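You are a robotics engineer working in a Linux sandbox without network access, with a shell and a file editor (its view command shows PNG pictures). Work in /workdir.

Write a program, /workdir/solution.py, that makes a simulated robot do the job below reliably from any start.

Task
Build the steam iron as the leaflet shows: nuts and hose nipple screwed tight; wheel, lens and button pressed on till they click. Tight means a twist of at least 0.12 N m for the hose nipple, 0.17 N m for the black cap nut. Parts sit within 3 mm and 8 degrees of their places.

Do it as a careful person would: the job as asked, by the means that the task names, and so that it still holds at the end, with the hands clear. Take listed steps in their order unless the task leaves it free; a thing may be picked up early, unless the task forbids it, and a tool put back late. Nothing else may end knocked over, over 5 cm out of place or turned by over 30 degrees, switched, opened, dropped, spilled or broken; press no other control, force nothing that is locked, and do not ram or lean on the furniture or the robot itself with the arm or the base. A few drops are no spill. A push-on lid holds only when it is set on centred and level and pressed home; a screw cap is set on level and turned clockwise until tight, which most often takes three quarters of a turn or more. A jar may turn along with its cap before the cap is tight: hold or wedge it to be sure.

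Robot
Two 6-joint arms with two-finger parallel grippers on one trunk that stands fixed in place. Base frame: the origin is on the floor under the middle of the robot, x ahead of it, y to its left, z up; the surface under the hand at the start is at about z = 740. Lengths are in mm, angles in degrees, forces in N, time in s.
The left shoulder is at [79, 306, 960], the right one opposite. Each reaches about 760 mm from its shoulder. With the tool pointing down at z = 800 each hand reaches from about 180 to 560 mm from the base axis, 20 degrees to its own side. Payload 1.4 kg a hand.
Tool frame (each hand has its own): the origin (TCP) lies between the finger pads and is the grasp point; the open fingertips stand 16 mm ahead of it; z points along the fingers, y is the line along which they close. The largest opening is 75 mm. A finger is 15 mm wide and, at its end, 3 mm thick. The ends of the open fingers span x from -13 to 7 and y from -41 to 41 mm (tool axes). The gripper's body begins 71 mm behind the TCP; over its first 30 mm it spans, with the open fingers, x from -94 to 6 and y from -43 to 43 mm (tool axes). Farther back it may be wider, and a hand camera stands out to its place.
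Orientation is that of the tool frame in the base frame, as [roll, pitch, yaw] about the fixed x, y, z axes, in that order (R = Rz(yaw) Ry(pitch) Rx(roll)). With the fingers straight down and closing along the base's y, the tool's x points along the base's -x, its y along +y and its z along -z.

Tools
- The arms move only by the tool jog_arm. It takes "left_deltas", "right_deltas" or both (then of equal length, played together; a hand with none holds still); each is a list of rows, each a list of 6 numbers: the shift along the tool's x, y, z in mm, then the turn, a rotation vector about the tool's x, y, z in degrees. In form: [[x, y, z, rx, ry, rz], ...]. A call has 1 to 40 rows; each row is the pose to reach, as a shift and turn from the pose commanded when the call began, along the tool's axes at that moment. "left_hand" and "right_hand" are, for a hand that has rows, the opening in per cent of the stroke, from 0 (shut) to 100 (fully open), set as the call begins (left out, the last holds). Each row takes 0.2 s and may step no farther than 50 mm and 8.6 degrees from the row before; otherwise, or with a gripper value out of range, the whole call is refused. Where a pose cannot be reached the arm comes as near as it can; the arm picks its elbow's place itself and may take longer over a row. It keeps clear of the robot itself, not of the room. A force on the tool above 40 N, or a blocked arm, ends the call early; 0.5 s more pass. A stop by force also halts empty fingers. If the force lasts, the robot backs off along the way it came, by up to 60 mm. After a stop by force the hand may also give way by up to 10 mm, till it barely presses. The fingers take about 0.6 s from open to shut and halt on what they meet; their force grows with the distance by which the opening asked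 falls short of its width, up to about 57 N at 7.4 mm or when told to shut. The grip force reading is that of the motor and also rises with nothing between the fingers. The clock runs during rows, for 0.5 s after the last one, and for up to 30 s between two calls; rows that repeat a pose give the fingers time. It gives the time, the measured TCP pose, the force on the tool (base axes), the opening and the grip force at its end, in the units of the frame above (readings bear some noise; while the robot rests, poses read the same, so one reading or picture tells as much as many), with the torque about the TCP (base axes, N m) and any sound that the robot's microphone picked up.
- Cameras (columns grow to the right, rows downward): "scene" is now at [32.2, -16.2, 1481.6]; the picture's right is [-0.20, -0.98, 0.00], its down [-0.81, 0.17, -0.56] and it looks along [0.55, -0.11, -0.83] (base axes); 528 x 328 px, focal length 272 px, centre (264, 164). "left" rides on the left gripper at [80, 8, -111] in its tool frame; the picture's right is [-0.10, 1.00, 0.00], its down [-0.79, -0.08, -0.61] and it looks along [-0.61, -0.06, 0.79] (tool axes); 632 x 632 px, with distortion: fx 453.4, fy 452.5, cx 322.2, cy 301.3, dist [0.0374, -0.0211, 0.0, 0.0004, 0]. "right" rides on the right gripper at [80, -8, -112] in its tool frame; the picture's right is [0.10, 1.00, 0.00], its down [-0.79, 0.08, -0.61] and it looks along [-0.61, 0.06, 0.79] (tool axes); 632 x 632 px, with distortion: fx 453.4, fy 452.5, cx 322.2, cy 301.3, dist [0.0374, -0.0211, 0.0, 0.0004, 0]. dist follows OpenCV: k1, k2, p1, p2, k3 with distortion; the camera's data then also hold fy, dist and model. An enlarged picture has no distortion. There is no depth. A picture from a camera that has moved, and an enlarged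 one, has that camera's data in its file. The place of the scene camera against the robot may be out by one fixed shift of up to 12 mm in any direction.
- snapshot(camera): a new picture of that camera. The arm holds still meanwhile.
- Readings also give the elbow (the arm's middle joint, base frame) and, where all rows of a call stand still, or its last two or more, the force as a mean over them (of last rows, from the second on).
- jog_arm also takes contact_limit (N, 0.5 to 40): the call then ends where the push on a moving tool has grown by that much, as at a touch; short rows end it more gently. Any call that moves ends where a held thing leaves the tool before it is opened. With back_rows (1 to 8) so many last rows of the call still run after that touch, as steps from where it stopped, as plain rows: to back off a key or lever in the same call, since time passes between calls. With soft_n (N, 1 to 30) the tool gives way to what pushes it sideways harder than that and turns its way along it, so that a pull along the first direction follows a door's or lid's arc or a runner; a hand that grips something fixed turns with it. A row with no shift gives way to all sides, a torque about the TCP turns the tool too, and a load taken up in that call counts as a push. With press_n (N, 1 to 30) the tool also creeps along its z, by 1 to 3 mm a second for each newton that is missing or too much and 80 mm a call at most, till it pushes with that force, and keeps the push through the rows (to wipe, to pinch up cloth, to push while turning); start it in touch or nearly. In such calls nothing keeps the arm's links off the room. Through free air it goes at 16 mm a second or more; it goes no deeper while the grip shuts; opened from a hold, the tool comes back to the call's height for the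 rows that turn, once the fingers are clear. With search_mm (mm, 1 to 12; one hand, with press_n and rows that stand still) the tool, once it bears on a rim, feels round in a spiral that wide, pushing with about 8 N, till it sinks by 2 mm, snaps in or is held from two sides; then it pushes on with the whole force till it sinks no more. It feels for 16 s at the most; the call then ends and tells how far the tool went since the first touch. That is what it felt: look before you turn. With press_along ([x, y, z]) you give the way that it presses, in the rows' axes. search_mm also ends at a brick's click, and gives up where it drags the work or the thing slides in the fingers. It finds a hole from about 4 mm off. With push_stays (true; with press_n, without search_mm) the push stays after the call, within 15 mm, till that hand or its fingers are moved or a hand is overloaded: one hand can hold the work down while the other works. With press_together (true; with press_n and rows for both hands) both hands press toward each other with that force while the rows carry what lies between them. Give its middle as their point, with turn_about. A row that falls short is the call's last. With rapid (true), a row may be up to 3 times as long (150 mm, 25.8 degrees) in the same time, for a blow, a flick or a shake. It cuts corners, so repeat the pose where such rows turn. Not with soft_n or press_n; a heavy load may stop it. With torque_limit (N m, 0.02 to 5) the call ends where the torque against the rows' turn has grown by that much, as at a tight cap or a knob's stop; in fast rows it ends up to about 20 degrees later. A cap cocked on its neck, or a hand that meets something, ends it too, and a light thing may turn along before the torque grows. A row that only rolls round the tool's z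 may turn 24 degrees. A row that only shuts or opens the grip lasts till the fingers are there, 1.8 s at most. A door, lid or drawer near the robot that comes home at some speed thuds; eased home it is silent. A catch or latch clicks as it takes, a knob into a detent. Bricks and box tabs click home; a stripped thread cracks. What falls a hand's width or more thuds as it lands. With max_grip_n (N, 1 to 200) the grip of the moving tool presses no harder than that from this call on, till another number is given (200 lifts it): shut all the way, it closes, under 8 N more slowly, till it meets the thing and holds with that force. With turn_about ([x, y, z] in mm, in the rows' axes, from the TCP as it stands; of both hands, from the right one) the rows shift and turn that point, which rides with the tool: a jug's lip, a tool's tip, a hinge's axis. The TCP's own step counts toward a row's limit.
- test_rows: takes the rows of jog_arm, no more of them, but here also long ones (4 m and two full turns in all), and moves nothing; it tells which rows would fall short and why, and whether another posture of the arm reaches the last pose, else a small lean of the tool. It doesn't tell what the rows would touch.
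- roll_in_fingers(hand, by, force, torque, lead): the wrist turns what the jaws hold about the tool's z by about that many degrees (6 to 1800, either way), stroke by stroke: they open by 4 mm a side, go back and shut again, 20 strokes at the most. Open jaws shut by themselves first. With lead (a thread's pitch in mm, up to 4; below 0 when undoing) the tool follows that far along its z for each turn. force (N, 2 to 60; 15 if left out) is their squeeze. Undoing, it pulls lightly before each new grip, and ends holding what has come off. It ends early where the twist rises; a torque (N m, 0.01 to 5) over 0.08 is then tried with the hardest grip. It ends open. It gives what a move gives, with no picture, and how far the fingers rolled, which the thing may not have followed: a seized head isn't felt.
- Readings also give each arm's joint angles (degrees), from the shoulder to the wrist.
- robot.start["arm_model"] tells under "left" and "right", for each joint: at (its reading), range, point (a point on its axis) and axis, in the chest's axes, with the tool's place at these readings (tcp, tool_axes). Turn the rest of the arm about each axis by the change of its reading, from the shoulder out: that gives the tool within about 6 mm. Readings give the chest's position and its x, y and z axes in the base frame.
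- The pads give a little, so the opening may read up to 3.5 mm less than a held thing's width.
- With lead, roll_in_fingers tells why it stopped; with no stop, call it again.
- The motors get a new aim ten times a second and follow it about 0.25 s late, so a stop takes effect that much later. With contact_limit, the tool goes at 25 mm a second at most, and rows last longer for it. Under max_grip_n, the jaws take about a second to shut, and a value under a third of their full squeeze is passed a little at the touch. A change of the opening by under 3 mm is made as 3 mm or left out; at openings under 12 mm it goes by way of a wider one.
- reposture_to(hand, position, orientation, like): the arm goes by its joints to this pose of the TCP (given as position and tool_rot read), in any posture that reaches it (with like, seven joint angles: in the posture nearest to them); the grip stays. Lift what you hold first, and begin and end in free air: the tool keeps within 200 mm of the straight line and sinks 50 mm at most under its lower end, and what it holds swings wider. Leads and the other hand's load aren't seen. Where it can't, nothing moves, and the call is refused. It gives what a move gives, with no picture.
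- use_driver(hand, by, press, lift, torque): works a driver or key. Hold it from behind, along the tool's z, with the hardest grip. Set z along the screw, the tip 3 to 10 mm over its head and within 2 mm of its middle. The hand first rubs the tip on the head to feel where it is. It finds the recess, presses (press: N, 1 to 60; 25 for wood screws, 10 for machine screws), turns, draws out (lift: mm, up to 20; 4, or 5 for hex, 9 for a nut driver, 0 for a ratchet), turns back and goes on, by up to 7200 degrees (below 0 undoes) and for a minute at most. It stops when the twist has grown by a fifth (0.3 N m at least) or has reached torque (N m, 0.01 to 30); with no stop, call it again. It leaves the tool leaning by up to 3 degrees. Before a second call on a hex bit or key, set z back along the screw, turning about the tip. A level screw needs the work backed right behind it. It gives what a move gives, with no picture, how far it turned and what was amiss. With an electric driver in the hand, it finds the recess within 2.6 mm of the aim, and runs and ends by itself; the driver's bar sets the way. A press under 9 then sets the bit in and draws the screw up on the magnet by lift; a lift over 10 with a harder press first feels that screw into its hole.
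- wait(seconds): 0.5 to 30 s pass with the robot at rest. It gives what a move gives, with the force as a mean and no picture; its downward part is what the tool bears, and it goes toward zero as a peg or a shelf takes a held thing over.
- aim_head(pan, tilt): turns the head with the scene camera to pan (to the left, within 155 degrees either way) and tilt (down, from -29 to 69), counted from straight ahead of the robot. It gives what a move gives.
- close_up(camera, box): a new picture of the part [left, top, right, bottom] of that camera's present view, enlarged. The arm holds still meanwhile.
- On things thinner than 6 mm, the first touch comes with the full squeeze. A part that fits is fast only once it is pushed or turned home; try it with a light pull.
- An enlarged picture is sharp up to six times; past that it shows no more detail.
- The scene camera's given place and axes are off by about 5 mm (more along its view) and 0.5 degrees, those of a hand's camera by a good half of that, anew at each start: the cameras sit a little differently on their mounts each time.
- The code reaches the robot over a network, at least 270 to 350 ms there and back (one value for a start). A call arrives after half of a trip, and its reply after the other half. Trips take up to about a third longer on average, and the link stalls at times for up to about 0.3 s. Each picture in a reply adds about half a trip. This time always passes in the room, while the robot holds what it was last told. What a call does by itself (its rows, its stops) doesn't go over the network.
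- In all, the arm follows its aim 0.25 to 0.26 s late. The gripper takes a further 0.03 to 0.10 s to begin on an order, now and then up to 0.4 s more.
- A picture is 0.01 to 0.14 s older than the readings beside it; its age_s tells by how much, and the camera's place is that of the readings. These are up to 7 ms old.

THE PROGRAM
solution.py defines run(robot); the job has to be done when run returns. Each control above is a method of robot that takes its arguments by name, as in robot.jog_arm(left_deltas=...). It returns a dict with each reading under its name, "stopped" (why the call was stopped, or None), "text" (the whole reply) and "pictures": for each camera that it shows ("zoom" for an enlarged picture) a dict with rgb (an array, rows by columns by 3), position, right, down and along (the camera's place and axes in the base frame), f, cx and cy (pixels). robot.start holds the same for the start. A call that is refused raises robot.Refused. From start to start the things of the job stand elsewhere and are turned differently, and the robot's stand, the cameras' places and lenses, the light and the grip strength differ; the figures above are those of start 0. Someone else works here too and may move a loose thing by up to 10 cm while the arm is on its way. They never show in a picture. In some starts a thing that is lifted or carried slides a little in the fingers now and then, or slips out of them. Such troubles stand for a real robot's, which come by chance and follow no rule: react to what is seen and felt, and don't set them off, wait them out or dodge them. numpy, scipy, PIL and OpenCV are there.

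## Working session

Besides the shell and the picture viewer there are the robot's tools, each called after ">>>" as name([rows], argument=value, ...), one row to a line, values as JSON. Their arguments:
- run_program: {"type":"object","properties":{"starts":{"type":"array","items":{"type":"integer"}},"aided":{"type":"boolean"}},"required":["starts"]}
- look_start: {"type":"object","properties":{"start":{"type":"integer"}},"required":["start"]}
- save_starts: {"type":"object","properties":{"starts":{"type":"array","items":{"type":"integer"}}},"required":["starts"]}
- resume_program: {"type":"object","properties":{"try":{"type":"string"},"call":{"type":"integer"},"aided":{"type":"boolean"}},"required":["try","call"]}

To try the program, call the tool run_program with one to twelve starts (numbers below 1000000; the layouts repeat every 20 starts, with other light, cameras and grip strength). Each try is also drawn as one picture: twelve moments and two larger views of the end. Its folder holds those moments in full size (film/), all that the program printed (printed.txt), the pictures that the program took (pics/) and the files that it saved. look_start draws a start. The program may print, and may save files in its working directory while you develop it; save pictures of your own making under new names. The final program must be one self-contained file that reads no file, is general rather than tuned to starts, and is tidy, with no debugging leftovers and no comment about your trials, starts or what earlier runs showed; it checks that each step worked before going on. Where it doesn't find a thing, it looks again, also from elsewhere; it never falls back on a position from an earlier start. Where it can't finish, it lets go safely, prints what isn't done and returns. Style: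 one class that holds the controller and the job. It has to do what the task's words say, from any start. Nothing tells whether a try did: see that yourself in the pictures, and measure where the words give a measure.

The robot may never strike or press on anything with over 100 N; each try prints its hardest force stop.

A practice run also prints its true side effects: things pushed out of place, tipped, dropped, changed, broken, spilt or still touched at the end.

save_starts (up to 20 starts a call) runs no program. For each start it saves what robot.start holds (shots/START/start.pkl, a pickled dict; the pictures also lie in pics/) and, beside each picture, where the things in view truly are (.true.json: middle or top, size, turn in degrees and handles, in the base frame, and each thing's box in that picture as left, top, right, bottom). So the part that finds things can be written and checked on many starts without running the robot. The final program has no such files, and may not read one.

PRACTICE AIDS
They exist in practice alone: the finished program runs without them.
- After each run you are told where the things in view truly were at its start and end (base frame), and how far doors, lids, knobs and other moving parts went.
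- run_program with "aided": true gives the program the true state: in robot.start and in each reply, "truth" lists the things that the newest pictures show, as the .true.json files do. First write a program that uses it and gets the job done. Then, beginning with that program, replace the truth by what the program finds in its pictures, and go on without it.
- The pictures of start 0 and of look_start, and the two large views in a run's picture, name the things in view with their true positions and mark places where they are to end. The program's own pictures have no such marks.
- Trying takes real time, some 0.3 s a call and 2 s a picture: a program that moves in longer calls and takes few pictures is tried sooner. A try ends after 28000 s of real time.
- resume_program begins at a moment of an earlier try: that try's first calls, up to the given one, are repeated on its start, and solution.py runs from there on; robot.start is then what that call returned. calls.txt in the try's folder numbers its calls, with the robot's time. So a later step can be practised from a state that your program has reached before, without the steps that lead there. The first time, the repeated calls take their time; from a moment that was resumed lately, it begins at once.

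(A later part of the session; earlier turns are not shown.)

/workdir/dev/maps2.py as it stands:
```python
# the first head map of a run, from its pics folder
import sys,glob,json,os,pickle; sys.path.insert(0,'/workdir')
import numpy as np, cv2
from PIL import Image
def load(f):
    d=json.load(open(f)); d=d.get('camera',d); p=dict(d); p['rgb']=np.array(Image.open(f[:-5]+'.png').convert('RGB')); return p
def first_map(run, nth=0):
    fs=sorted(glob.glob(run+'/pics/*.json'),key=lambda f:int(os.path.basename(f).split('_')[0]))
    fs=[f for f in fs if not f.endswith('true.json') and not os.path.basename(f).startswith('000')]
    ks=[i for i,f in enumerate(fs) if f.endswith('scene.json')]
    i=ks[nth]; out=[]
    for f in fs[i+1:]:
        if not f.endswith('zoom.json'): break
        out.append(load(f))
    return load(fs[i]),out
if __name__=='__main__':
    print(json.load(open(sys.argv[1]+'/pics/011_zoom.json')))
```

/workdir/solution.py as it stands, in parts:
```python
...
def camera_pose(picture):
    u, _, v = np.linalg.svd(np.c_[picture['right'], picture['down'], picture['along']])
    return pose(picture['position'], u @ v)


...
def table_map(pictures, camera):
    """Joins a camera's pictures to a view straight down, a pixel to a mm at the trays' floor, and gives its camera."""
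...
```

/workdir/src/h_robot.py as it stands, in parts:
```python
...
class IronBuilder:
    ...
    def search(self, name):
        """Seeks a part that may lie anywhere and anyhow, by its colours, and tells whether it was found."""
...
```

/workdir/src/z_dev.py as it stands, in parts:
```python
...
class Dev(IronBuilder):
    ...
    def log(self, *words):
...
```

```bash
cd /workdir && grep -n -B9 "SETBACK" runs/021_start116/log.txt | cut -c1-230 | sed -n 1,45p; grep -n "way element" runs/021_start1*/log.txt | cut -c1-120
```

```text
87- 200.4 c90   look 11 0.5s [0.81 0.81] right hand moved [-0.03 -0.2  -0.62  0.17 -0.33 -0.24] sole0:0.81/275 cove0:0.73/311 hand0:0.83/133 elem0:0.81/182 ther0:0.61/32 post0:0.77/45 post0:0.82/50
88- 200.4 c90      load moved [-2.83  0.02  5.83  1.64 -0.64  1.3 ]
89- 211.4 c91    drive right 23 left deg [0.07, 0.33, -0.46, 0.51, 0.11, -0.1] mm [-0.24 -1.84 -0.5 ] F [0.7, -1.4, 2.1] w 15.30 q [24, 61, 54, 68, -3, 93]
90- 211.4 c92   look 12 2.0s [0.83] right hand moved [ 0.87  1.87  0.64 -0.46  0.01  0.19] sole0:0.77/193 hand0:0.83/35 elem0:0.83/182 post0:0.83/65 post0:0.83/62 wash0:0.60/10 wash0:0.66/31
91- 211.4 c92      load moved [ 0.34  0.09  0.69  0.09 -0.58 -0.04]
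92- 215.3 c93    drive right 8 left deg [0.18, 0.72, 0.24, 0.01, 0.57, 0.42] mm [-4.08 -0.56 -7.1 ] F [-7.9, -2.1, 4.7] w 15.30 q [23, 64, 57, 62, -4, 92]
93- 216.6 c94    drive right 1 left deg [0.0, 0.03, -0.07, 0.09, 0.0, 0.0] mm [-0.04 -0.79 -0.13] F [1.3, -0.6, -1.1] w 15.30 q [23, 64, 57, 62, -4, 92]
94- 219.5 c96    drive right 4 left deg [-0.0, -0.16, -0.19, -0.0, 0.02, 0.0] mm [1.53 0.53 1.63] F [-1.5, -0.4, -3.7] w 27.30 q [23, 61, 54, 67, -4, 92]
95- 219.5 c97   look 13 2.0s [0.82] right hand moved [-0.22 -0.13 -0.34 -0.04  0.09 -0.  ] sole0:0.78/194 elem0:0.82/368 post0:0.84/64 post0:0.81/60 wash0:0.67/11 wash0:0.75/32
96: 219.5 c97 SETBACK 0 the seat of the element cannot be reached with this hold
--
124- 272.7 c126   look 16 0.4s [0.81 0.8 ] right hand moved [ 0.47 -0.09 -0.59  0.37 -0.11 -0.32] sole0:0.81/271 cove0:0.70/311 hand0:0.81/132 elem0:0.80/181 ther0:0.61/36 post0:0.74/45 post0:0.82/50
125- 272.7 c126      load moved [-1.15  0.14  6.26  1.34 -0.95  0.12]
126- 283.7 c127    drive right 23 left deg [-0.18, 0.03, -0.38, 0.09, 0.17, -0.52] mm [ 2.65 -3.07  1.48] F [-5.0, -2.8, 1.0] w 15.30 q [24, 61, 55, 67, -3, 92]
127- 283.7 c128   look 17 0.8s [0.82] right hand moved [ 0.42  0.51  0.92 -0.17 -0.08 -0.06] sole0:0.80/205 hand0:0.83/23 elem0:0.82/182 post0:0.84/68 post0:0.81/59 wash0:0.45/31
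128- 283.7 c128      load moved [ 0.21  0.12  0.19 -0.16 -0.18  0.08]
129- 287.4 c129    drive right 8 left deg [0.06, 0.56, 0.82, -0.1, 0.33, 0.42] mm [-5.87 -1.67 -7.96] F [-0.2, 0.2, 3.9] w 15.30 q [24, 63, 57, 61, -4, 91]
130- 288.7 c130    drive right 1 left deg [0.0, 0.08, -0.15, 0.11, 0.0, 0.0] mm [-0.34  0.02 -0.23] F [1.7, 1.0, -0.8] w 15.30 q [24, 63, 58, 61, -4, 91]
131- 291.8 c132    drive right 4 left deg [0.0, 0.22, -0.96, 0.68, 0.0, -0.0] mm [1.5  0.58 1.79] F [-1.5, -0.9, -3.7] w 27.30 q [24, 61, 56, 66, -4, 91]
132- 291.8 c133   look 18 0.6s [0.82] right hand moved [-0.45 -0.26 -0.98 -0.17  0.34 -0.04] sole0:0.77/189 elem0:0.82/401 post0:0.83/55 post0:0.83/49 wash0:0.30/32
133: 291.8 c133 SETBACK 0 the seat of the element cannot be reached with this hold
--
167- 367.5 c170   look 22 2.0s [0.81 0.8 ] right hand moved [ 0.69 -0.07 -0.89  0.38 -0.02 -0.31] sole0:0.81/268 cove0:0.73/309 hand0:0.83/132 elem0:0.80/181 ther0:0.66/33 post0:0.78/45 post0:0.81/51
168- 367.5 c170      load moved [-1.56  0.11  5.85  1.27 -0.97  0.28]
169- 378.9 c171    drive right 23 left deg [0.18, 0.42, -0.03, 0.32, 0.17, -0.4] mm [-3.85  0.8  -3.07] F [1.0, 0.8, 2.4] w 15.30 q [24, 60, 55, 67, -3, 92]
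170- 378.9 c172   look 23 0.8s [0.82] right hand moved [ 0.43  0.6   0.56 -0.27 -0.01  0.1 ] sole0:0.77/189 hand0:0.85/48 elem0:0.82/182 post0:0.84/61 post0:0.85/57 wash0:0.72/32
171- 378.9 c172      load moved [ 0.24  0.02 -0.22 -0.08 -0.21  0.03]
172- 382.9 c173    drive right 9 left deg [0.1, 0.8, -0.08, -0.05, 0.63, 0.4] mm [-2.13 -0.67 -6.58] F [-5.6, -1.4, 4.8] w 15.30 q [24, 63, 59, 61, -4, 91]
173- 384.3 c174    drive right 1 left deg [0.0, 0.01, 0.13, -0.26, 0.0, 0.06] mm [ 0.56  0.11 -1.13] F [-11.5, -4.5, -0.5] w 15.30 q [24, 63, 59, 61, -4, 91]
174- 387.4 c176    drive right 4 left deg [0.0, -0.17, -0.29, 0.15, 0.01, 0.0] mm [1.63 0.1  2.06] F [-1.2, -0.4, -4.0] w 27.30 q [24, 60, 56, 66, -4, 91]
175- 387.4 c177   look 24 0.7s [0.82] right hand moved [-0.2  -0.23 -0.61 -0.01  0.09 -0.07] sole0:0.79/203 elem0:0.82/402 post0:0.85/65 post0:0.82/58 wash0:0.69/10 wash0:0.78/32
176: 387.4 c177 SETBACK 0 the seat of the element cannot be reached with this hold
--
204- 441.8 c206   look 27 0.9s [0.8 0.8] right hand moved [-0.21 -0.75 -1.3   0.16 -0.21 -0.27] sole0:0.80/273 cove0:0.72/307 hand0:0.82/133 elem0:0.80/183 ther0:0.61/32 post0:0.81/51 post0:0.80/46
205- 441.8 c206      load moved [-1.83  0.12  5.97  1.27 -1.    0.3 ]
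206- 452.7 c207    drive right 23 left deg [0.18, 0.23, -0.1, 0.43, 0.16, -0.38] mm [-3.48  1.02 -1.22] F [0.2, 0.5, 2.2] w 15.30 q [24, 61, 56, 66, -3, 92]
207- 452.7 c208   look 28 0.5s [0.82] right hand moved [ 0.28  0.96  0.19 -0.59  0.06  0.19] sole0:0.77/187 hand0:0.85/48 elem0:0.82/183 post0:0.84/55 post0:0.84/60 wash0:0.46/32
208- 452.7 c208      load moved [ 0.24  0.06 -0.15  0.1  -0.25  0.05]
209- 456.5 c209    drive right 8 left deg [-0.11, 0.77, 0.1, 0.03, 0.17, -0.05] mm [-1.94 -3.73 -6.51] F [-1.4, -0.8, 5.0] w 15.30 q [24, 63, 59, 60, -4, 92]
210- 457.7 c210    drive right 1 left deg [0.0, 0.0, 0.0, 0.0, 0.0, 0.0] mm [-0.3  -0.63 -0.23] F [-2.2, -1.1, -1.0] w 15.30 q [24, 63, 59, 60, -4, 92]
211- 460.9 c212    drive right 4 left deg [0.0, -0.46, 0.59, -0.29, 0.0, 0.03] mm [-0.32 -0.02  0.78] F [-1.6, -1.0, -4.1] w 27.30 q [24, 60, 56, 66, -4, 92]
212- 460.9 c213   look 29 0.7s [0.81] right hand moved [-0.99 -0.52 -0.21 -0.01  0.05 -0.16] sole0:0.79/188 elem0:0.81/412 post0:0.83/53 post0:0.83/58 wash0:0.62/11 wash0:0.38/32
213: 460.9 c213 SETBACK 0 the seat of the element cannot be reached with this hold
--
249- 543.6 c252   look 33 0.4s [0.82 0.81] right hand moved [ 0.41 -0.65 -1.24  0.21 -0.1  -0.23] sole0:0.82/277 cove0:0.72/309 hand0:0.82/132 elem0:0.81/182 ther0:0.64/34 post0:0.82/50 post0:0.77/45
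runs/021_start100/log.txt:43:  83.9 c38 way element 0 inf left 0 0
runs/021_start100/log.txt:78: 143.8 c66 way element 0 inf left 0 0
runs/021_start100/log.txt:105: 193.0 c86 way element 0 inf left 0 0
runs/021_start100/log.txt:127: 215.0 c99 way element 0 inf left 0 0
runs/021_start100/log.txt:152: 264.2 c116 way element 0 inf left 0 0
runs/021_start100/log.txt:174: 289.3 c129 way element 0 inf left 0 0
runs/021_start100/log.txt:194: 315.8 c139 way element 0 inf left 0 0
runs/021_start101/log.txt:46:  87.0 c41 way element 0 4.88 left 0 0
runs/021_start101/log.txt:80: 137.7 c68 way element 0 2.01 left 10 0
runs/021_start102/log.txt:40:  81.7 c35 way element 0 5.69 left 20 0
runs/021_start104/log.txt:40:  83.1 c39 way element 0 7.34 left 20 0
runs/021_start106/log.txt:168: 334.7 c151 way element 0 9.79 right 24 0
runs/021_start109/log.txt:40:  75.1 c35 way element 0 3.47 left 0 0
runs/021_start109/log.txt:72: 118.3 c60 way element 0 2.71 left 0 0
runs/021_start110/log.txt:47:  90.3 c46 way element 0 11.91 left 20 0
runs/021_start110/log.txt:62: 128.1 c60 way element 0 2.42 left 0 0
runs/021_start112/log.txt:79: 139.2 c69 way element 0 inf left 0 0
runs/021_start112/log.txt:96: 182.2 c85 way element 0 1.93 right 0 0
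runs/021_start112/log.txt:128: 236.0 c111 way element 0 1.96 right 1 0
runs/021_start114/log.txt:41:  82.4 c40 way element 0 4.86 left 0 0
runs/021_start114/log.txt:78: 142.2 c74 way element 0 1.93 left 0 0
runs/021_start115/log.txt:42:  81.1 c37 way element 0 2.67 left 0 0
runs/021_start115/log.txt:79: 136.5 c67 way element 0 2.61 right 0 0
runs/021_start116/log.txt:61: 126.8 c64 way element 0 inf left 0 0
runs/021_start116/log.txt:77: 166.2 c79 way element 0 2.98 right 0 0
runs/021_start116/log.txt:116: 231.6 c117 way element 0 3.64 right 0 0
runs/021_start116/log.txt:158: 329.1 c160 way element 0 3.63 right 0 0
runs/021_start116/log.txt:196: 399.4 c197 way element 0 3.12 right 0 0
runs/021_start116/log.txt:238: 498.8 c240 way element 0 3.57 right 0 0
runs/021_start116/log.txt:278: 574.0 c279 way element 0 3.11 right 0 0
runs/021_start116/log.txt:315: 644.6 c315 way element 0 3.55 right 0 0
```

```bash
cd /workdir && sed -n 1,38p src/a_geom.py; cat src/d_gripper.py; cat src/g_rescue.py; cat dev/state.py
```

```text
"""Builds the steam iron with two soft arms, guided by shape models that are fitted to camera pictures."""
import contextlib
import functools
import itertools
import re

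import cv2
import numpy as np
from scipy.linalg import block_diag
from scipy.spatial import ConvexHull
from scipy.spatial.distance import cdist
from scipy.spatial.transform import Rotation

# ----------------------------------------------------------------------------- poses and arms (mm, radians)

SIDE = {'left': 1.0, 'right': -1.0}
UPPER_ARM, FOREARM, FOREARM_BEND, WRIST = 264.0, 252.24, np.radians(13.76), 74.0
HAND = np.array([43.7, 0.0, 166.2])
JOINT_LOW = np.radians([-135, -75, 28, -84, -78, -114])
JOINT_HIGH = np.radians([135, 112, 165, 84, 78, 114])
UP = np.array([0.0, 0.0, 1.0])


def turn(axis, angle):
    """Rotation matrix about the x, y or z axis (0, 1, 2)."""
    i, j = (axis + 1) % 3, (axis + 2) % 3
    R = np.eye(3)
    R[i, i] = R[j, j] = np.cos(angle)
    R[j, i] = np.sin(angle)
    R[i, j] = -R[j, i]
    return R


def pose(p=(0, 0, 0), R=None):
    T = np.eye(4)
    T[:3, 3] = p
    if R is not None:
        T[:3, :3] = R


# ----------------------------------------------------------------------------- the gripper (tool frame)

def finger_outline(width):
    """The contours of both fingers as their own camera sees them."""
    fingers = []
    for s in (1, -1):
        outer = [(6.5, s * (width / 2 + y), z) for y, z in ((22.2, -48), (14.7, -30), (7.2, -12), (5.1, 0), (2.5, 14.5))]
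        inner = [(x, s * width / 2, z) for x, z in ((6.5, 14.5), (-4.5, 15.5), (-14, 6), (-22, -5), (-30, -18), (-39, -32))]
        fingers.append(wire(outer + inner))
    return join(*fingers)


def cuboid(xs, ys, zs):
    return np.array([(x, y, z) for x in xs for y in ys for z in zs], float)


@functools.lru_cache(None)
def gripper_shape(width, flare=0.0):
    """The solids of fingers, carriage, body, wrist and camera, grown by flare times their distance from the pads."""
    sections = ((15.5, -5, 2.5), (0, -18, 5.2), (-12, -26, 7.3), (-50, -56, 23), (-66, -94, 23))
    hulls = [np.vstack([cuboid((x, 6.5), (s * width / 2, s * (width / 2 + y)), (z,)) for z, x, y in pair])
             for s in (1, -1) for pair in zip(sections, sections[1:])]
    hulls += [cuboid((-94, 6.5), (-width / 2 - 10, width / 2 + 10), (-63, -75)), cuboid((-94, 6.5), (-44, 44), (-71, -101)),
              np.vstack([circle(35, z, 10, -HAND[0]) for z in (-101, -270)]),
              cuboid((-15, 85), (-15, 15), (-114, -140)), cuboid((67, 108), (-23, 23), (-100, -142))]
    hulls = [corners + np.sign(corners - corners.mean(0)) * flare * np.clip(-corners[:, 2:], 0, 110) for corners in hulls]
    return dict(make_shape(hulls=hulls), skin=np.vstack(hulls), margin=1.0)


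def fingertips(width):
    return np.vstack(gripper_shape(round(width))['hulls'][0:8:4])


# ----------------------------------------------------------------------------- parts that have fallen

# The parts that are the same upside down.
REVERSIBLE = ('plate', 'fuse', 'spacer', 'post', 'washer')
# Where a long part can be pinched, however it lies: the point, axes whose y the fingers close along, and the width.
PINCHES = {
    'element': [((68, y, 17.5), turn(2, np.pi / 2), 15.8) for y in (-21, 0, 21)] + [((68, 0, 11), np.eye(3), 66)],
    'plate': [((x, 0, 8), np.eye(3), 51.7) for x in range(-48, 49, 16)],
    'cover': [((x, 0, 44), np.eye(3), 37.7) for x in range(-50, 51, 25)],
    'handle': [((x, 0, 12), turn(0, roll), width) for x in range(-50, 31, 20) for roll, width in ((0, 27.8), (np.pi / 2, 22))],
}


def tints_of(kind):
    """The colours that a part may show in some light."""
    tints = set(SWATCHES[kind]) - {'ground'}
    return tints.union(*(pair for pair in ({'steel', 'white'}, {'dark', 'black'}) if pair & tints))


def middle_of(shape):
    return (shape['skin'].min(0) + shape['skin'].max(0)) / 2


def radius_of(shape):
    return np.linalg.norm(shape['skin'] - middle_of(shape), axis=1).max()


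def lying(shape, R, point):
    """The pose of a shape that is turned by R and rests on a floor, with its middle over a point of that."""
    return pose([*(point - R @ middle_of(shape))[:2], point[2] - (shape['skin'] @ R[2]).min()], R)


def attitudes(kind, yaws):
    """The turns with which a part may have come to lie, and whether it then lies on a flat floor."""
    if kind in LONG:
        leans = [(turn(0, roll) @ turn(1, pitch), roll == pitch == 0)
                 for roll in np.radians((0, -12, 12, -25, 25)) for pitch in np.radians((0, -11, 11))]
        leans += [(turn(0, roll), False) for roll in np.radians((90, 270) if kind in REVERSIBLE else (90, 180, 270))]
        return [(turn(2, yaw) @ R, flat) for R, flat in leans for yaw in yaws]
    half = kind in REVERSIBLE
    leans = [(0, 360, True), (90, 15, True), (0, 360, False), (30, 60, False), (65, 45, False)]
    leans += [] if half else [(180, 360, True), (150, 90, False), (115, 60, False)]
    return [(turn(2, np.radians(yaw)) @ turn(1, np.radians(lean)), flat) for lean, step, flat in leans
            for yaw in range(0, 180 if half and lean == 90 else 360, step)]


def resting_doubt(T, flat):
    """The covariance, in its own axes, of a part that lies on a flat floor or leans on something."""
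    back = block_diag(T[:3, :3].T, T[:3, :3].T)
    return back @ (spread(4, 4, 0.1, 0.05, 0.05, 5) if flat else spread(6, 6, 8, 7, 7, 6)) @ back.T


def support_along(world, eye, target):
    """The height of the first solid that a ray meets on its way down to a target on the floor."""
    for z in np.arange(STUD_TOP, 0, -3) + target[2]:
        if distance(world['solids'], (eye + (target - eye) * (eye[2] - z) / (eye[2] - target[2]))[None], 1) < 0:
            return z
    return target[2]


def covering_poses(view, camera, evidence, kind, pixel, floor):
    """The poses of a part near a pixel of a map, by how well its silhouette covers the evidence: score, pose, flat."""
    shape, eye, found = SHAPES[kind], camera[:3, 3], []
    half, reach = int(1.5 * radius_of(shape)) + 6, int(0.5 * radius_of(shape)) + 3
    window = cv2.getRectSubPix(evidence, (2 * (half + reach) + 1,) * 2, tuple(map(float, pixel)))

    def at(R, uv):
        height = apply(lying(shape, R, UP * floor), middle_of(shape))[2]
        point = eye + (map_points(uv[1], uv[0]) - eye) * (eye[2] - height) / (eye[2] - TRAY_FLOOR)
        return lying(shape, R, np.r_[point[:2], floor])

    for R, flat in attitudes(kind, np.radians(range(0, 360, 10))):
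        mask = np.zeros((2 * half + 1,) * 2, np.float32)
        paint(mask, view, camera, at(R, pixel), shape, 1, pixel - half)
        rim = cv2.dilate(mask, np.ones((9, 9), np.uint8)) - mask
        _, score, _, shift = cv2.minMaxLoc(cv2.matchTemplate(window, mask / mask.sum() - rim / rim.sum(), cv2.TM_CCORR))
        found.append((score, at(R, pixel + shift - reach), flat))
    return sorted(found, key=lambda guess: -guess[0])


def peaks(evidence, radius, count):
    """The pixels about which the evidence is densest."""
    dense, found = cv2.GaussianBlur(evidence, (0, 0), radius / 2.5), []
    for _ in range(count):
        pixel = cv2.minMaxLoc(dense)[3]
        found.append(np.array(pixel))
        cv2.circle(dense, pixel, int(1.2 * radius) + 8, 0, -1)
    return found


@functools.lru_cache(None)
def clutches(kind):
    """The tool poses in a part's frame by which it can be picked up from any side, with widths and costs."""
    pinches = PINCHES.get(kind)
    if pinches is None:
        skin = SHAPES[kind]['skin']
        radii = np.hypot(skin[:, 0], skin[:, 1])
        widest = skin[radii > radii.max() - 0.5, 2]
        pinches = [((0, 0, (widest.min() + widest.max()) / 2), turn(2, yaw), 2 * radii.max()) for yaw in np.radians(range(0, 180, 15))]
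        pinches += [(middle_of(SHAPES[kind]), turn(0, np.pi / 2), np.ptp(skin[:, 2]))] * (kind != 'washer')
    skews = np.radians((0, -12, 12, -24, 24) if kind in LONG else (0,))
    found = [(pose(point, R @ turn(1, angle) @ turn(2, flip) @ turn(0, skew)) @ pose(UP * width / 2 * abs(skew) - PAD),
              width, 20 * skew ** 2) for point, R, width in pinches
             for angle in np.radians(range(0, 360, 6)) for flip in (0, np.pi) for skew in skews]
    return [np.array(column) for column in zip(*found)]


def releases(kind, grip, width):
    """The poses over a floor at z = 0 in which a held part can be let go: with costs and whether it then stands."""
    shape, gripper = SHAPES[kind], gripper_shape(round(opening_for(width, 4)), FLARE)['skin']
    axis, lean = unit(np.cross(UP, grip[:3, 2])), np.pi - lean_of(grip)
    reach = np.abs(shape['skin'] @ np.cross(axis, UP)).max()
    tipping = np.arctan2(reach, middle_of(shape)[2])
    options = [(share * 0.7 * tipping, 6 * share ** 2, True) for share in (0, 0.33, 0.67, 1)] * bool(kind in LONG or abs(grip[2, 1]) < 0.5)
    if kind not in LONG or kind == 'handle' and abs(axis[0]) > 0.9:
        options += [(np.radians(90 + over), 20 + (over / 8) ** 2, False) for over in (0, 8, 16) + (30, 38) * (kind in LONG)]
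    for angle, cost, stands in options:
        T = lying(shape, Rotation.from_rotvec(axis * angle).as_matrix(), np.zeros(3))
        heights = apply(T @ grip, gripper)[:, 2]
        rise = max(0, 1.5 - heights.min(), 6.5 - heights[gripper[:, 2] < -30].min())
        if rise < 8 and (angle <= lean or not stands):
            yield lifted(T, rise), cost + rise / 3 + (lean - angle) ** 2, stands
import sys,pickle,glob; sys.path.insert(0,'/workdir')
import solution as S, numpy as np
def load(run,start,pat):
    f=sorted(glob.glob(f'/workdir/runs/{run:03d}_start{start}/state_{pat}*.pkl'),key=lambda f:int(f.split('_c')[-1][:-4]))[0]
    st=pickle.load(open(f,'rb')); j=S.IronBuilder.__new__(S.IronBuilder); j.__dict__.update(st)
    j.shapes={n:S.SHAPES[S.kind_of(n)] for n in st['names']}
    j.fixtures=[((S.ROBOT,S.TRAY,S.LEAFLET,S.RIB)[k],T) for k,T in st['fix']]
    j.log=lambda *a:print(*a)
    return j
```

```bash
cd /workdir && ls runs/021_start100/*.pkl | grep state; sed -n 20,80p runs/021_start100/log.txt | grep -v "drive\|survey [a-df-hj-z]" | cut -c1-220; cat > /tmp/t1.py <<'P'
import sys; sys.path.insert(0,'/workdir'); sys.path.insert(0,'/workdir/dev')
from maps2 import *
import solution as S
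sc,pics=first_map('/workdir/runs/021_start100',1)
view,cam=S.table_map(pics,S.camera_pose(sc))
cv2.imwrite('/tmp/a.png',cv2.resize(view['image'].clip(0,255).astype('u1'),None,fx=.8,fy=.8)[...,::-1])
P
python3 /tmp/t1.py
```

```text
runs/021_start100/state_00_c109.pkl
runs/021_start100/state_00_c129.pkl
runs/021_start100/state_00_c139.pkl
runs/021_start100/state_00_c16.pkl
runs/021_start100/state_00_c59.pkl
runs/021_start100/state_00_c79.pkl
runs/021_start100/state_00_c99.pkl
  13.3 c16 station cost 173.14 51.11
  13.3 c16 station [ 521.63 -144.55] -157.18 -> [377.69 -80.06] -90.07 edge 322.65 73.89
  13.3 c16 shift 5.05 right 654 30
  43.9 c18   look 1 3.7s [0.79] right hand moved [  5.47 -14.74   2.47  -0.59  -2.96  -3.3 ] sole0:0.79/301 cove0:0.69/97 hand0:0.82/90 post0:0.74/34 post0:0.75/36 nipp0:0.75/10 wash0:0.61/23 wash0:0.73/25
  47.7 c20   look 2 2.7s [0.78] right hand moved [ 0.38 -0.29 -0.29 -0.21 -0.21 -0.25] sole0:0.78/490 cove0:0.61/59 hand0:0.83/29 post0:0.75/34 post0:0.78/41 nipp0:0.42/28 wash0:0.42/24 wash0:0.28/20
  83.9 c38   look 3 1.0s [0.78] right hand moved [-1.94 -2.09 -0.19 -0.26 -0.31  0.07] sole0:0.78/485 elem0:0.64/75 ther0:0.56/63 whee0:0.42/23 fuse0:0.69/45
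  83.9 c38 way element 0 inf left 0 0
  83.9 c38 stop 5.61 left 5 [540. -30.]
 100.3 c41   look 4 0.3s [0.8] left hand moved [  2.49 -13.86   5.71   0.34  -1.48  -1.98] elem0:0.80/73 ther0:0.73/112
 103.7 c43   look 5 0.5s [0.23] left hand moved [-5.35 -0.25 -1.14 -0.14  1.58  0.34] elem0:0.23/384 ther0:0.63/60
 103.7 c43   look 6 0.3s [0.39] left hand moved [ 5.48  2.52  0.8  -1.21  4.09 -1.2 ] elem0:0.39/344 ther0:0.71/38
 103.7 c46   look 7 0.7s [0.19] left hand moved [-1.98  3.48 -1.64  0.28  1.34  0.45] elem0:0.19/397 ther0:0.59/64 elem1:0.15/665 ther1:0.57/107 plat2:0.80/194 elem2:0.25/188 fuse2:0.75/53
 103.7 c46   look 8 1.2s [0.38] left hand moved [ 1.93  8.38 -0.8  -0.49  4.1  -2.5 ] elem0:0.38/343 ther0:0.69/37 elem1:0.35/602 ther1:0.76/59 plat2:0.81/184 elem2:0.32/178 fuse2:0.78/52
 103.7 c46 SETBACK 0 the element is not seen where it was
 117.9 c59 survey iron [(0.58, [375.0, -85.0], -89), (0.23, [623.0, -488.0], -89), (0.1, [626.0, -503.0], 107), (0.13, [376.0, -77.0], 118)]
 117.9 c59 survey element [(0.45, [600.0, 144.0])]
 117.9 c59 station cost 51.17 51.17
 117.9 c59 station [375.28 -84.6 ] -89.11 -> [375.28 -84.6 ] -89.11 edge 322.74 28.55
 143.8 c63 examine element 0 ['0.84:0F', '0.81:0', '0.81:0', '0.81:0', '0.80:0', '0.80:0', '0.80:0', '0.80:0', '0.80:0'] [[ -0.    -0.     1.  ]
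 [599.48 143.61 744.1 ]]
 143.8 c63    truly [([593.0, 157.0, 755.0], 0, -91.0, [742.0, 767.0])]
 143.8 c66   look 9 2.7s [0.8] left hand moved [ 0.39 -3.21 -2.22 -0.35 -0.58 -0.12] plat0:0.82/86 elem0:0.80/316 whee0:0.71/53 fuse0:0.68/67 plat1:0.83/113 elem1:0.80/460 whee1:0.78/59 fuse1:0.72/97 plat2:0.82/197 elem2
 143.8 c66 way element 0 inf left 0 0
 143.8 c66 stop inf 
 143.8 c66 SETBACK 0 the element cannot be brought to its seat
```

View /tmp/a.png

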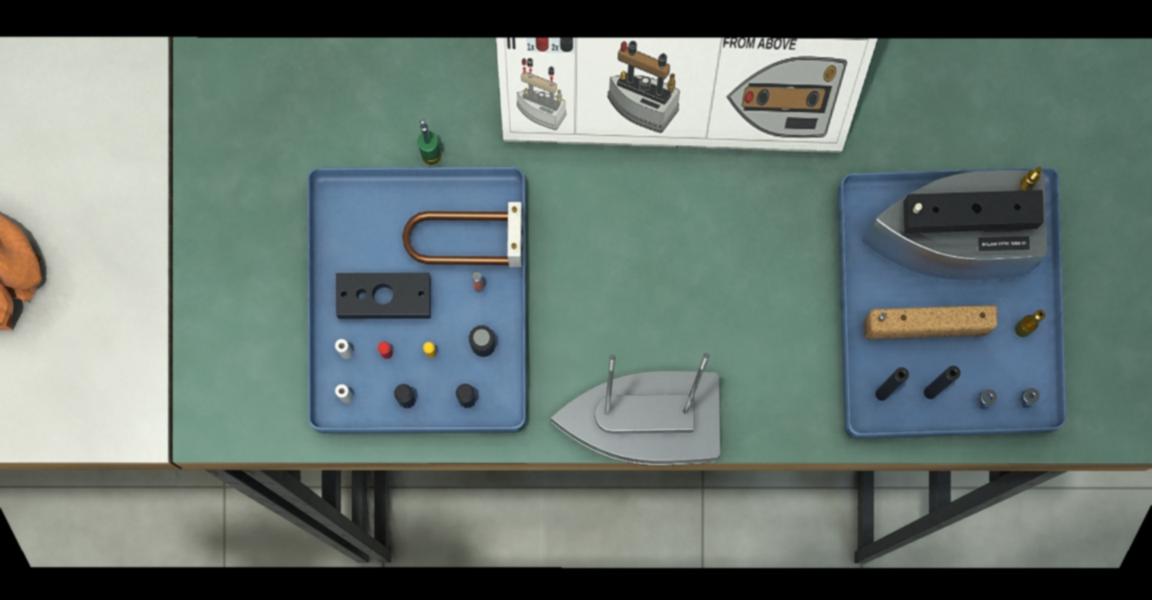

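```bash
cd /workdir && python3 - <<'P'
import glob,re
for f in sorted(glob.glob('runs/01[5-9]_start*/log.txt')+glob.glob('runs/02*_start*/log.txt')):
    L=[l for l in open(f) if re.search(r'c\d+ (hover|entered|seated|SETBACK)',l)]
    for a,b in zip(L,L[1:]):
        if ' entered ' in a and ' entered ' in b:
            print(f[5:-8], a.split('entered')[1].strip(),' -> ',b.split('entered')[1].strip())
P
grep -n "def share_found" -A22 src/c_vision.py; cat src/b_shapes.py | sed -n 1,60p
```

```text
015_start1 fuse 1.17 [ 0.43 -0.42  8.83  0.11 -0.04  0.13]  ->  fuse 5.88 [ 0.6  -0.13  4.12  0.19 -0.3  -0.21]
015_start1 post 1.74 [-0.65 -1.92 10.25  0.81  0.25 -0.77]  ->  post 13.20 [-0.4   0.84 -1.21 -1.28 -0.97  0.1 ]
015_start10 fuse 0.84 [ 0.49  0.16  9.16  0.08 -0.21  0.22]  ->  fuse 5.59 [0.86 0.47 4.41 0.23 0.13 0.41]
015_start4 fuse 1.70 [-0.09 -0.06  8.29  0.17 -0.32  0.08]  ->  fuse 5.71 [ 0.47  0.26  4.29  0.2  -0.89  0.15]
015_start4 wheel 0.95 [ 0.17  0.26  8.3   0.36 -0.66  0.07]  ->  wheel 0.47 [-0.28  1.52  8.76  0.07 -0.68 -0.3 ]
015_start4 wheel -0.07 [-0.02 -0.08  9.3   0.45 -0.32  0.16]  ->  wheel -1.31 [ 1.29  0.49 10.44 -1.29  0.39  0.57]
016_start0 fuse -1.00 [ 0.44 -4.76 10.87 -0.2  -1.35 -0.22]  ->  fuse -0.70 [ 1.68 -5.12 10.68 -0.83 -0.7   0.01]
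016_start0 fuse 0.37 [ 1.31 -0.73  9.68 -0.16  0.41 -0.3 ]  ->  fuse 5.51 [ 0.56 -0.46  4.44  0.12 -0.3   0.01]
016_start13 cover 0.32 [ 2.06  1.04  9.36 -1.97 -0.64 -0.68]  ->  cover -0.14 [ 3.09  1.87  7.09 -4.29 -0.41 -0.48]
016_start13 cover 0.26 [ 0.92  1.83 11.72  0.04 -0.2  -0.17]  ->  cover -2.79 [ 5.63  8.17 12.95 -1.58 -1.58  3.38]
016_start13 cover 0.97 [-0.23  0.32 10.93  0.12 -0.44 -0.39]  ->  cover 4.77 [ 1.46  0.45  4.13 -3.94 -1.23  1.61]
016_start19 wheel -1.19 [-1.09  0.32 10.39  0.03 -0.01  0.02]  ->  wheel -2.52 [ 0.82 -0.65 11.71 -0.42 -0.58  0.09]
016_start19 wheel -3.26 [-0.56 -0.13 12.45 -0.19 -0.11  0.19]  ->  wheel -3.41 [ 1.58  0.11 12.57 -1.   -0.02  0.49]
016_start24 fuse 0.72 [-0.03 -0.19  9.27  0.48 -0.14 -0.44]  ->  fuse 5.20 [ 0.35 -0.01  4.79  0.58 -0.41 -0.17]
016_start3 element -7.17 [13.14 -5.21 12.31  0.01 -3.75  0.29]  ->  element -4.97 [-5.63 18.2  14.63  3.84  2.98  0.8 ]
016_start30 fuse 2.02 [ 0.23  0.23  7.97  0.49 -0.3   0.11]  ->  fuse 5.61 [ 0.32  0.49  4.38  0.26 -0.58 -0.04]
016_start5 wheel -0.30 [-0.07 -0.71  9.51 -0.41 -0.16 -0.38]  ->  wheel 4.68 [-0.37 -0.98  4.53 -0.56  0.09  0.36]
016_start7 cover -3.42 [-0.71  0.51 14.61  0.51 -0.76 -0.32]  ->  cover -26.86 [  2.4    7.28  32.91  -1.12 -10.39   3.12]
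016_start7 cover -5.74 [-0.02 -3.47 17.72 -0.17 -0.31 -0.03]  ->  cover -11.64 [ 0.65 -1.3  17.98 -3.8   2.94 -0.9 ]
017_start13 fuse 2.05 [[-0.4, -0.1, 5.9]] False  ->  fuse 5.74 [[-0.2, 0.6, 2.3]] False
021_start101 fuse -2.52 [[2.3, 1.8, 10.5]] False  ->  fuse -2.58 [[2.1, 3.2, 10.6]] False
021_start101 fuse 1.25 [[-0.6, 0.5, 6.8]] False  ->  fuse 5.81 [[-0.7, 0.9, 2.2]] False
021_start101 wheel -0.32 [[-0.1, -0.2, 7.5]] False  ->  wheel 4.57 [[0.4, 0.0, 2.6]] True
021_start106 wheel -0.83 [[1.2, 1.0, 8.0]] False  ->  wheel -0.32 [[4.3, 4.4, 7.5]] False
021_start106 wheel -5.26 [[-0.1, 0.8, 12.5]] False  ->  wheel 2.92 [[13.0, 12.8, 4.3]] False
021_start106 wheel -0.34 [[0.7, 0.8, 7.5]] False  ->  wheel -3.68 [[21.4, 25.7, 10.9]] False
021_start110 fuse 1.73 [[-0.6, -0.2, 6.3]] False  ->  fuse 6.39 [[-0.6, -0.1, 1.6]] False
021_start112 fuse 1.52 [[-0.0, 0.5, 6.5]] False  ->  fuse 5.87 [[-0.1, 1.4, 2.1]] False
021_start112 wheel -0.65 [[-0.7, 0.1, 7.8]] False  ->  wheel 4.15 [[0.0, 0.9, 3.1]] True
021_start114 fuse -3.02 [[1.5, 1.6, 11.0]] False  ->  fuse 3.03 [[-1.6, 2.2, 5.0]] False
254:def share_found(frames, sights, support, body, camera=None):
255-    """How much of the outline of a body, with all that it bears, lies on edges in the (camera's) best picture."""
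256-    totals = {}
257-    for (view, name), (share, count) in zip(sights, support):
258-        if body in lineage(frames, name) and camera in (None, view['frame']):
259-            totals[id(view)] = totals.get(id(view), 0) + np.array([share * count, count])
260-    return max((found / count for found, count in totals.values() if count > 14), default=0.0)


# ----------------------------------------------------------------------------- shapes

def line_samples(a, b):
    count = max(int(np.linalg.norm(b - a) / 0.7 + 0.37), 1)
    return a + np.outer((np.arange(count) + 0.5) / count, b - a), np.tile(unit(b - a), (count, 1))


def make_shape(points=(), directions=(), cones=(), hulls=()):
    """Edge samples, cone pieces (for contours), convex solids (for hiding and clearance) and points on their edges."""
    solids, skin = [], [np.zeros((0, 3))]
    for corners in hulls:
        hull = ConvexHull(corners)
        planes = np.unique(hull.equations.round(5), axis=0)
        centre = (np.min(corners, 0) + np.max(corners, 0)) / 2
        solids.append((planes[:, :3], planes[:, 3], centre, np.linalg.norm(corners - centre, axis=1).max()))
        for face, others, plane in zip(hull.simplices, hull.neighbors, hull.equations):
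            for k in np.flatnonzero(hull.equations[others, :3] @ plane[:3] < 0.999):
                a, b = corners[np.delete(face, k)]
                skin.append(np.linspace(a, b, int(np.linalg.norm(b - a) / 4) + 2))
    skin = np.vstack(skin)
    return {'points': np.reshape(points, (-1, 3)), 'directions': np.reshape(directions, (-1, 3)), 'cones': list(cones),
            'solids': solids, 'hulls': list(hulls), 'skin': skin[np.unique(np.round(skin / 3), axis=0, return_index=True)[1]], 'margin': 0.6}


def join(*shapes, margin=0.6):
    joined = {key: np.vstack([s[key] for s in shapes]) for key in ('points', 'directions', 'skin')}
    return dict(joined, margin=margin, **{key: [x for s in shapes for x in s[key]] for key in ('cones', 'solids', 'hulls')})


def wire(corners, closed=False):
    corners = np.asarray(corners, float)
    ends = np.roll(corners, -1, 0) if closed else corners[1:]
    lines = [line_samples(a, b) for a, b in zip(corners, ends)]
    return make_shape(*(np.vstack([line[k] for line in lines]) for k in (0, 1)))


def circle(r, z, count, x=0.0, y=0.0):
    angle = np.arange(count) * 2 * np.pi / count
    return np.c_[x + r * np.cos(angle), y + r * np.sin(angle), np.full(count, z)]


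def ring(r, z, x=0.0, y=0.0):
    count = 24 + 12 * int(r / 1.9 + 0.37)
    return make_shape(circle(r, z, count, x, y), np.cross(UP, circle(1, 0, count)))


def lathe(profile, x=0.0, y=0.0, creases=None):
    """A turned piece from its (radius, height) profile; creases picks the corners that show as rings."""
    rings = [ring(*profile[k], x, y) for k in (range(len(profile)) if creases is None else creases)]
    walls = [(a, b) for a, b in zip(profile, profile[1:]) if b[1] - a[1] > 0.3]
    return join(*rings, make_shape(cones=[(pose((x, y, 0)), a, b) for a, b in walls],
                                   hulls=[np.vstack([circle(*a, 20, x, y), circle(*b, 20, x, y)]) for a, b in walls]))


def rod(a, b, r):
    a, b = np.asarray(a, float), np.asarray(b, float)
    axis, length = unit(b - a), np.linalg.norm(b - a)
    T = pose(a, np.c_[UP, np.cross(axis, UP), axis])
```

```bash
cd /workdir && python3 - <<'P'
import glob,re,numpy as np
Q=[]
for f in sorted(glob.glob('runs/01[5-9]_start*/log.txt')+glob.glob('runs/02*_start*/log.txt')):
    prev=''
    for l in open(f):
        m=re.search(r'drive (left|right).* q \[(.*)\]',l)
        if m:
            q=[int(x) for x in m.group(2).split(',')]
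            if q[1]<-28: Q.append((q,m.group(1),f[5:-8]))
        if 'out of reach' in l and 'text' in l: print(f[5:-8],l.strip()[:230])
for q in sorted(Q,key=lambda q:q[0][1])[:25]: print(q)
print(len(Q))
P
python3 - <<'P'
import pickle
s=pickle.load(open('/workdir/shots/0/start.pkl','rb'))
for j in s['arm_model']['left'] if isinstance(s['arm_model']['left'],list) else [s['arm_model']['left']]: print(j)
P
```

```text
016_start3 54.8 c25    text jog_arm left hand out of reach, approached as far as the arm can: row 1 (row 1: joint 4 at its end (1 is at the shoulder); short by 7.0 mm and 1.0 degrees)
016_start3 69.0 c32    text jog_arm left hand out of reach, approached as far as the arm can: row 1 (row 1: the arm can't take that pose from this posture; short by 24.0 mm and 4.0 degrees)
016_start3 916.7 c498    text jog_arm left hand out of reach, approached as far as the arm can: row 6 (row 6: joint 4 at its end (1 is at the shoulder); short by 14.0 mm and 0.0 degrees)
016_start3 927.6 c509    text jog_arm left hand out of reach, approached as far as the arm can: row 4 (row 4: joint 4, 6 at its end (1 is at the shoulder); short by 15.0 mm and 8.0 degrees)
016_start3 928.6 c510    text jog_arm left hand out of reach, approached as far as the arm can: row 1 (row 1: joint 4 at its end (1 is at the shoulder); short by 5.0 mm and 3.0 degrees)
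016_start3 933.0 c512    text jog_arm left hand out of reach, approached as far as the arm can: row 11 (row 11: joint 4 at its end (1 is at the shoulder); short by 6.0 mm and 3.0 degrees)
016_start3 942.4 c515    text jog_arm left hand out of reach, approached as far as the arm can: row 5 (row 5: joint 4 at its end (1 is at the shoulder); short by 19.0 mm and 3.0 degrees)
016_start3 944.9 c517    text jog_arm left hand out of reach, approached as far as the arm can: row 2 (row 2: joint 4 at its end (1 is at the shoulder); short by 25.0 mm and 3.0 degrees)
016_start3 954.7 c528    text jog_arm left hand out of reach, approached as far as the arm can: row 1 (row 1: joint 4 at its end (1 is at the shoulder); short by 41.0 mm and 4.0 degrees)
016_start3 956.5 c530    text jog_arm left hand out of reach, approached as far as the arm can: row 2 (row 2: joint 4 at its end (1 is at the shoulder); short by 13.0 mm and 2.0 degrees)
016_start3 959.0 c532    text jog_arm left hand out of reach, approached as far as the arm can: row 2 (row 2: joint 4 at its end (1 is at the shoulder); short by 42.0 mm and 4.0 degrees)
016_start3 968.8 c543    text jog_arm left hand out of reach, approached as far as the arm can: row 1 (row 1: joint 4 at its end (1 is at the shoulder); short by 13.0 mm and 1.0 degrees)
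016_start3 973.9 c546    text jog_arm left hand out of reach, approached as far as the arm can: row 9 (row 9: joint 4 at its end (1 is at the shoulder); short by 10.0 mm and 3.0 degrees)
016_start3 976.2 c548    text jog_arm left hand out of reach, approached as far as the arm can: row 1 (row 1: joint 4 at its end (1 is at the shoulder); short by 17.0 mm and 5.0 degrees)
016_start3 986.5 c559    text jog_arm left hand out of reach, approached as far as the arm can: row 2 (row 2: joint 6 at its end (1 is at the shoulder); short by 5.0 mm and 2.0 degrees)
016_start3 989.3 c560    text jog_arm left hand out of reach, approached as far as the arm can: row 9 (row 9: joint 6 at its end (1 is at the shoulder); short by 12.0 mm and 2.0 degrees)
016_start3 991.2 c562    text jog_arm left hand out of reach, approached as far as the arm can: row 3 (row 3: the arm can't take that pose from this posture; short by 16.0 mm and 4.0 degrees)
016_start3 993.7 c564    text jog_arm left hand out of reach, approached as far as the arm can: row 1 (row 1: the arm can't take that pose from this posture; short by 17.0 mm and 8.0 degrees)
016_start3 1005.2 c575    text jog_arm left hand out of reach, approached as far as the arm can: row 9 (row 9: joint 6 at its end (1 is at the shoulder); short by 11.0 mm and 3.0 degrees)
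016_start3 1007.9 c578    text jog_arm left hand out of reach, approached as far as the arm can: row 1 (row 1: joint 6 at its end (1 is at the shoulder); short by 35.0 mm and 8.0 degrees)
021_start115 508.7 c262    text jog_arm left hand out of reach, approached as far as the arm can: row 21 (row 21: the arm would meet the robot's body; short by 5.0 mm and 2.0 degrees)
021_start115 549.1 c282    text jog_arm left hand out of reach, approached as far as the arm can: row 21 (row 21: the arm would meet the robot's body; short by 6.0 mm and 2.0 degrees)
([10, -60, 136, 72, 43, 44], 'left', '021_start115')
([10, -60, 136, 72, 43, 44], 'left', '021_start115')
([12, -60, 136, 73, 44, 46], 'left', '021_start115')
([12, -59, 136, 73, 44, 46], 'left', '021_start115')
([-25, -53, 121, 72, 18, 16], 'left', '021_start114')
([-13, -43, 128, 61, 24, 28], 'left', '017_start9')
([-12, -42, 118, 72, 28, 43], 'left', '017_start17')
([14, -31, 127, 77, 54, 82], 'left', '021_start101')
8
{'at': [-18.91, 7.27, 0.0, 101.85, 71.98, 90.74, -18.31], 'range': [[-148.0, 173.0], [-88.0, 118.0], [0.0, 0.0], [2.0, 175.0], [-88.0, 88.0], [2.0, 178.0], [-118.0, 118.0]], 'point': [[60.0, 300.0, -40.9], [78.9, 306.5, 0.0], [78.9, 306.5, 0.0], [110.5, 317.3, 261.9], [348.1, 398.7, 238.3], [384.1, 411.0, 163.6], [346.0, 398.5, 129.0]], 'axis': [[0.0, 0.0, -1.0], [-0.3241, 0.946, 0.0], [0.0, 0.0, 0.0], [-0.3241, 0.946, 0.0], [-0.3241, 0.946, 0.0], [0.9458, 0.3241, -0.0193], [0.0224, -0.006, 0.9997]], 'slides': [False, False, False, False, False, False, False], 'tcp': [299.0, 398.8, -0.9], 'tool_axes': [[-0.9997, -0.0105, 0.0224], [-0.0103, 0.9999, 0.0062], [-0.0224, 0.006, -0.9997]]}
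```

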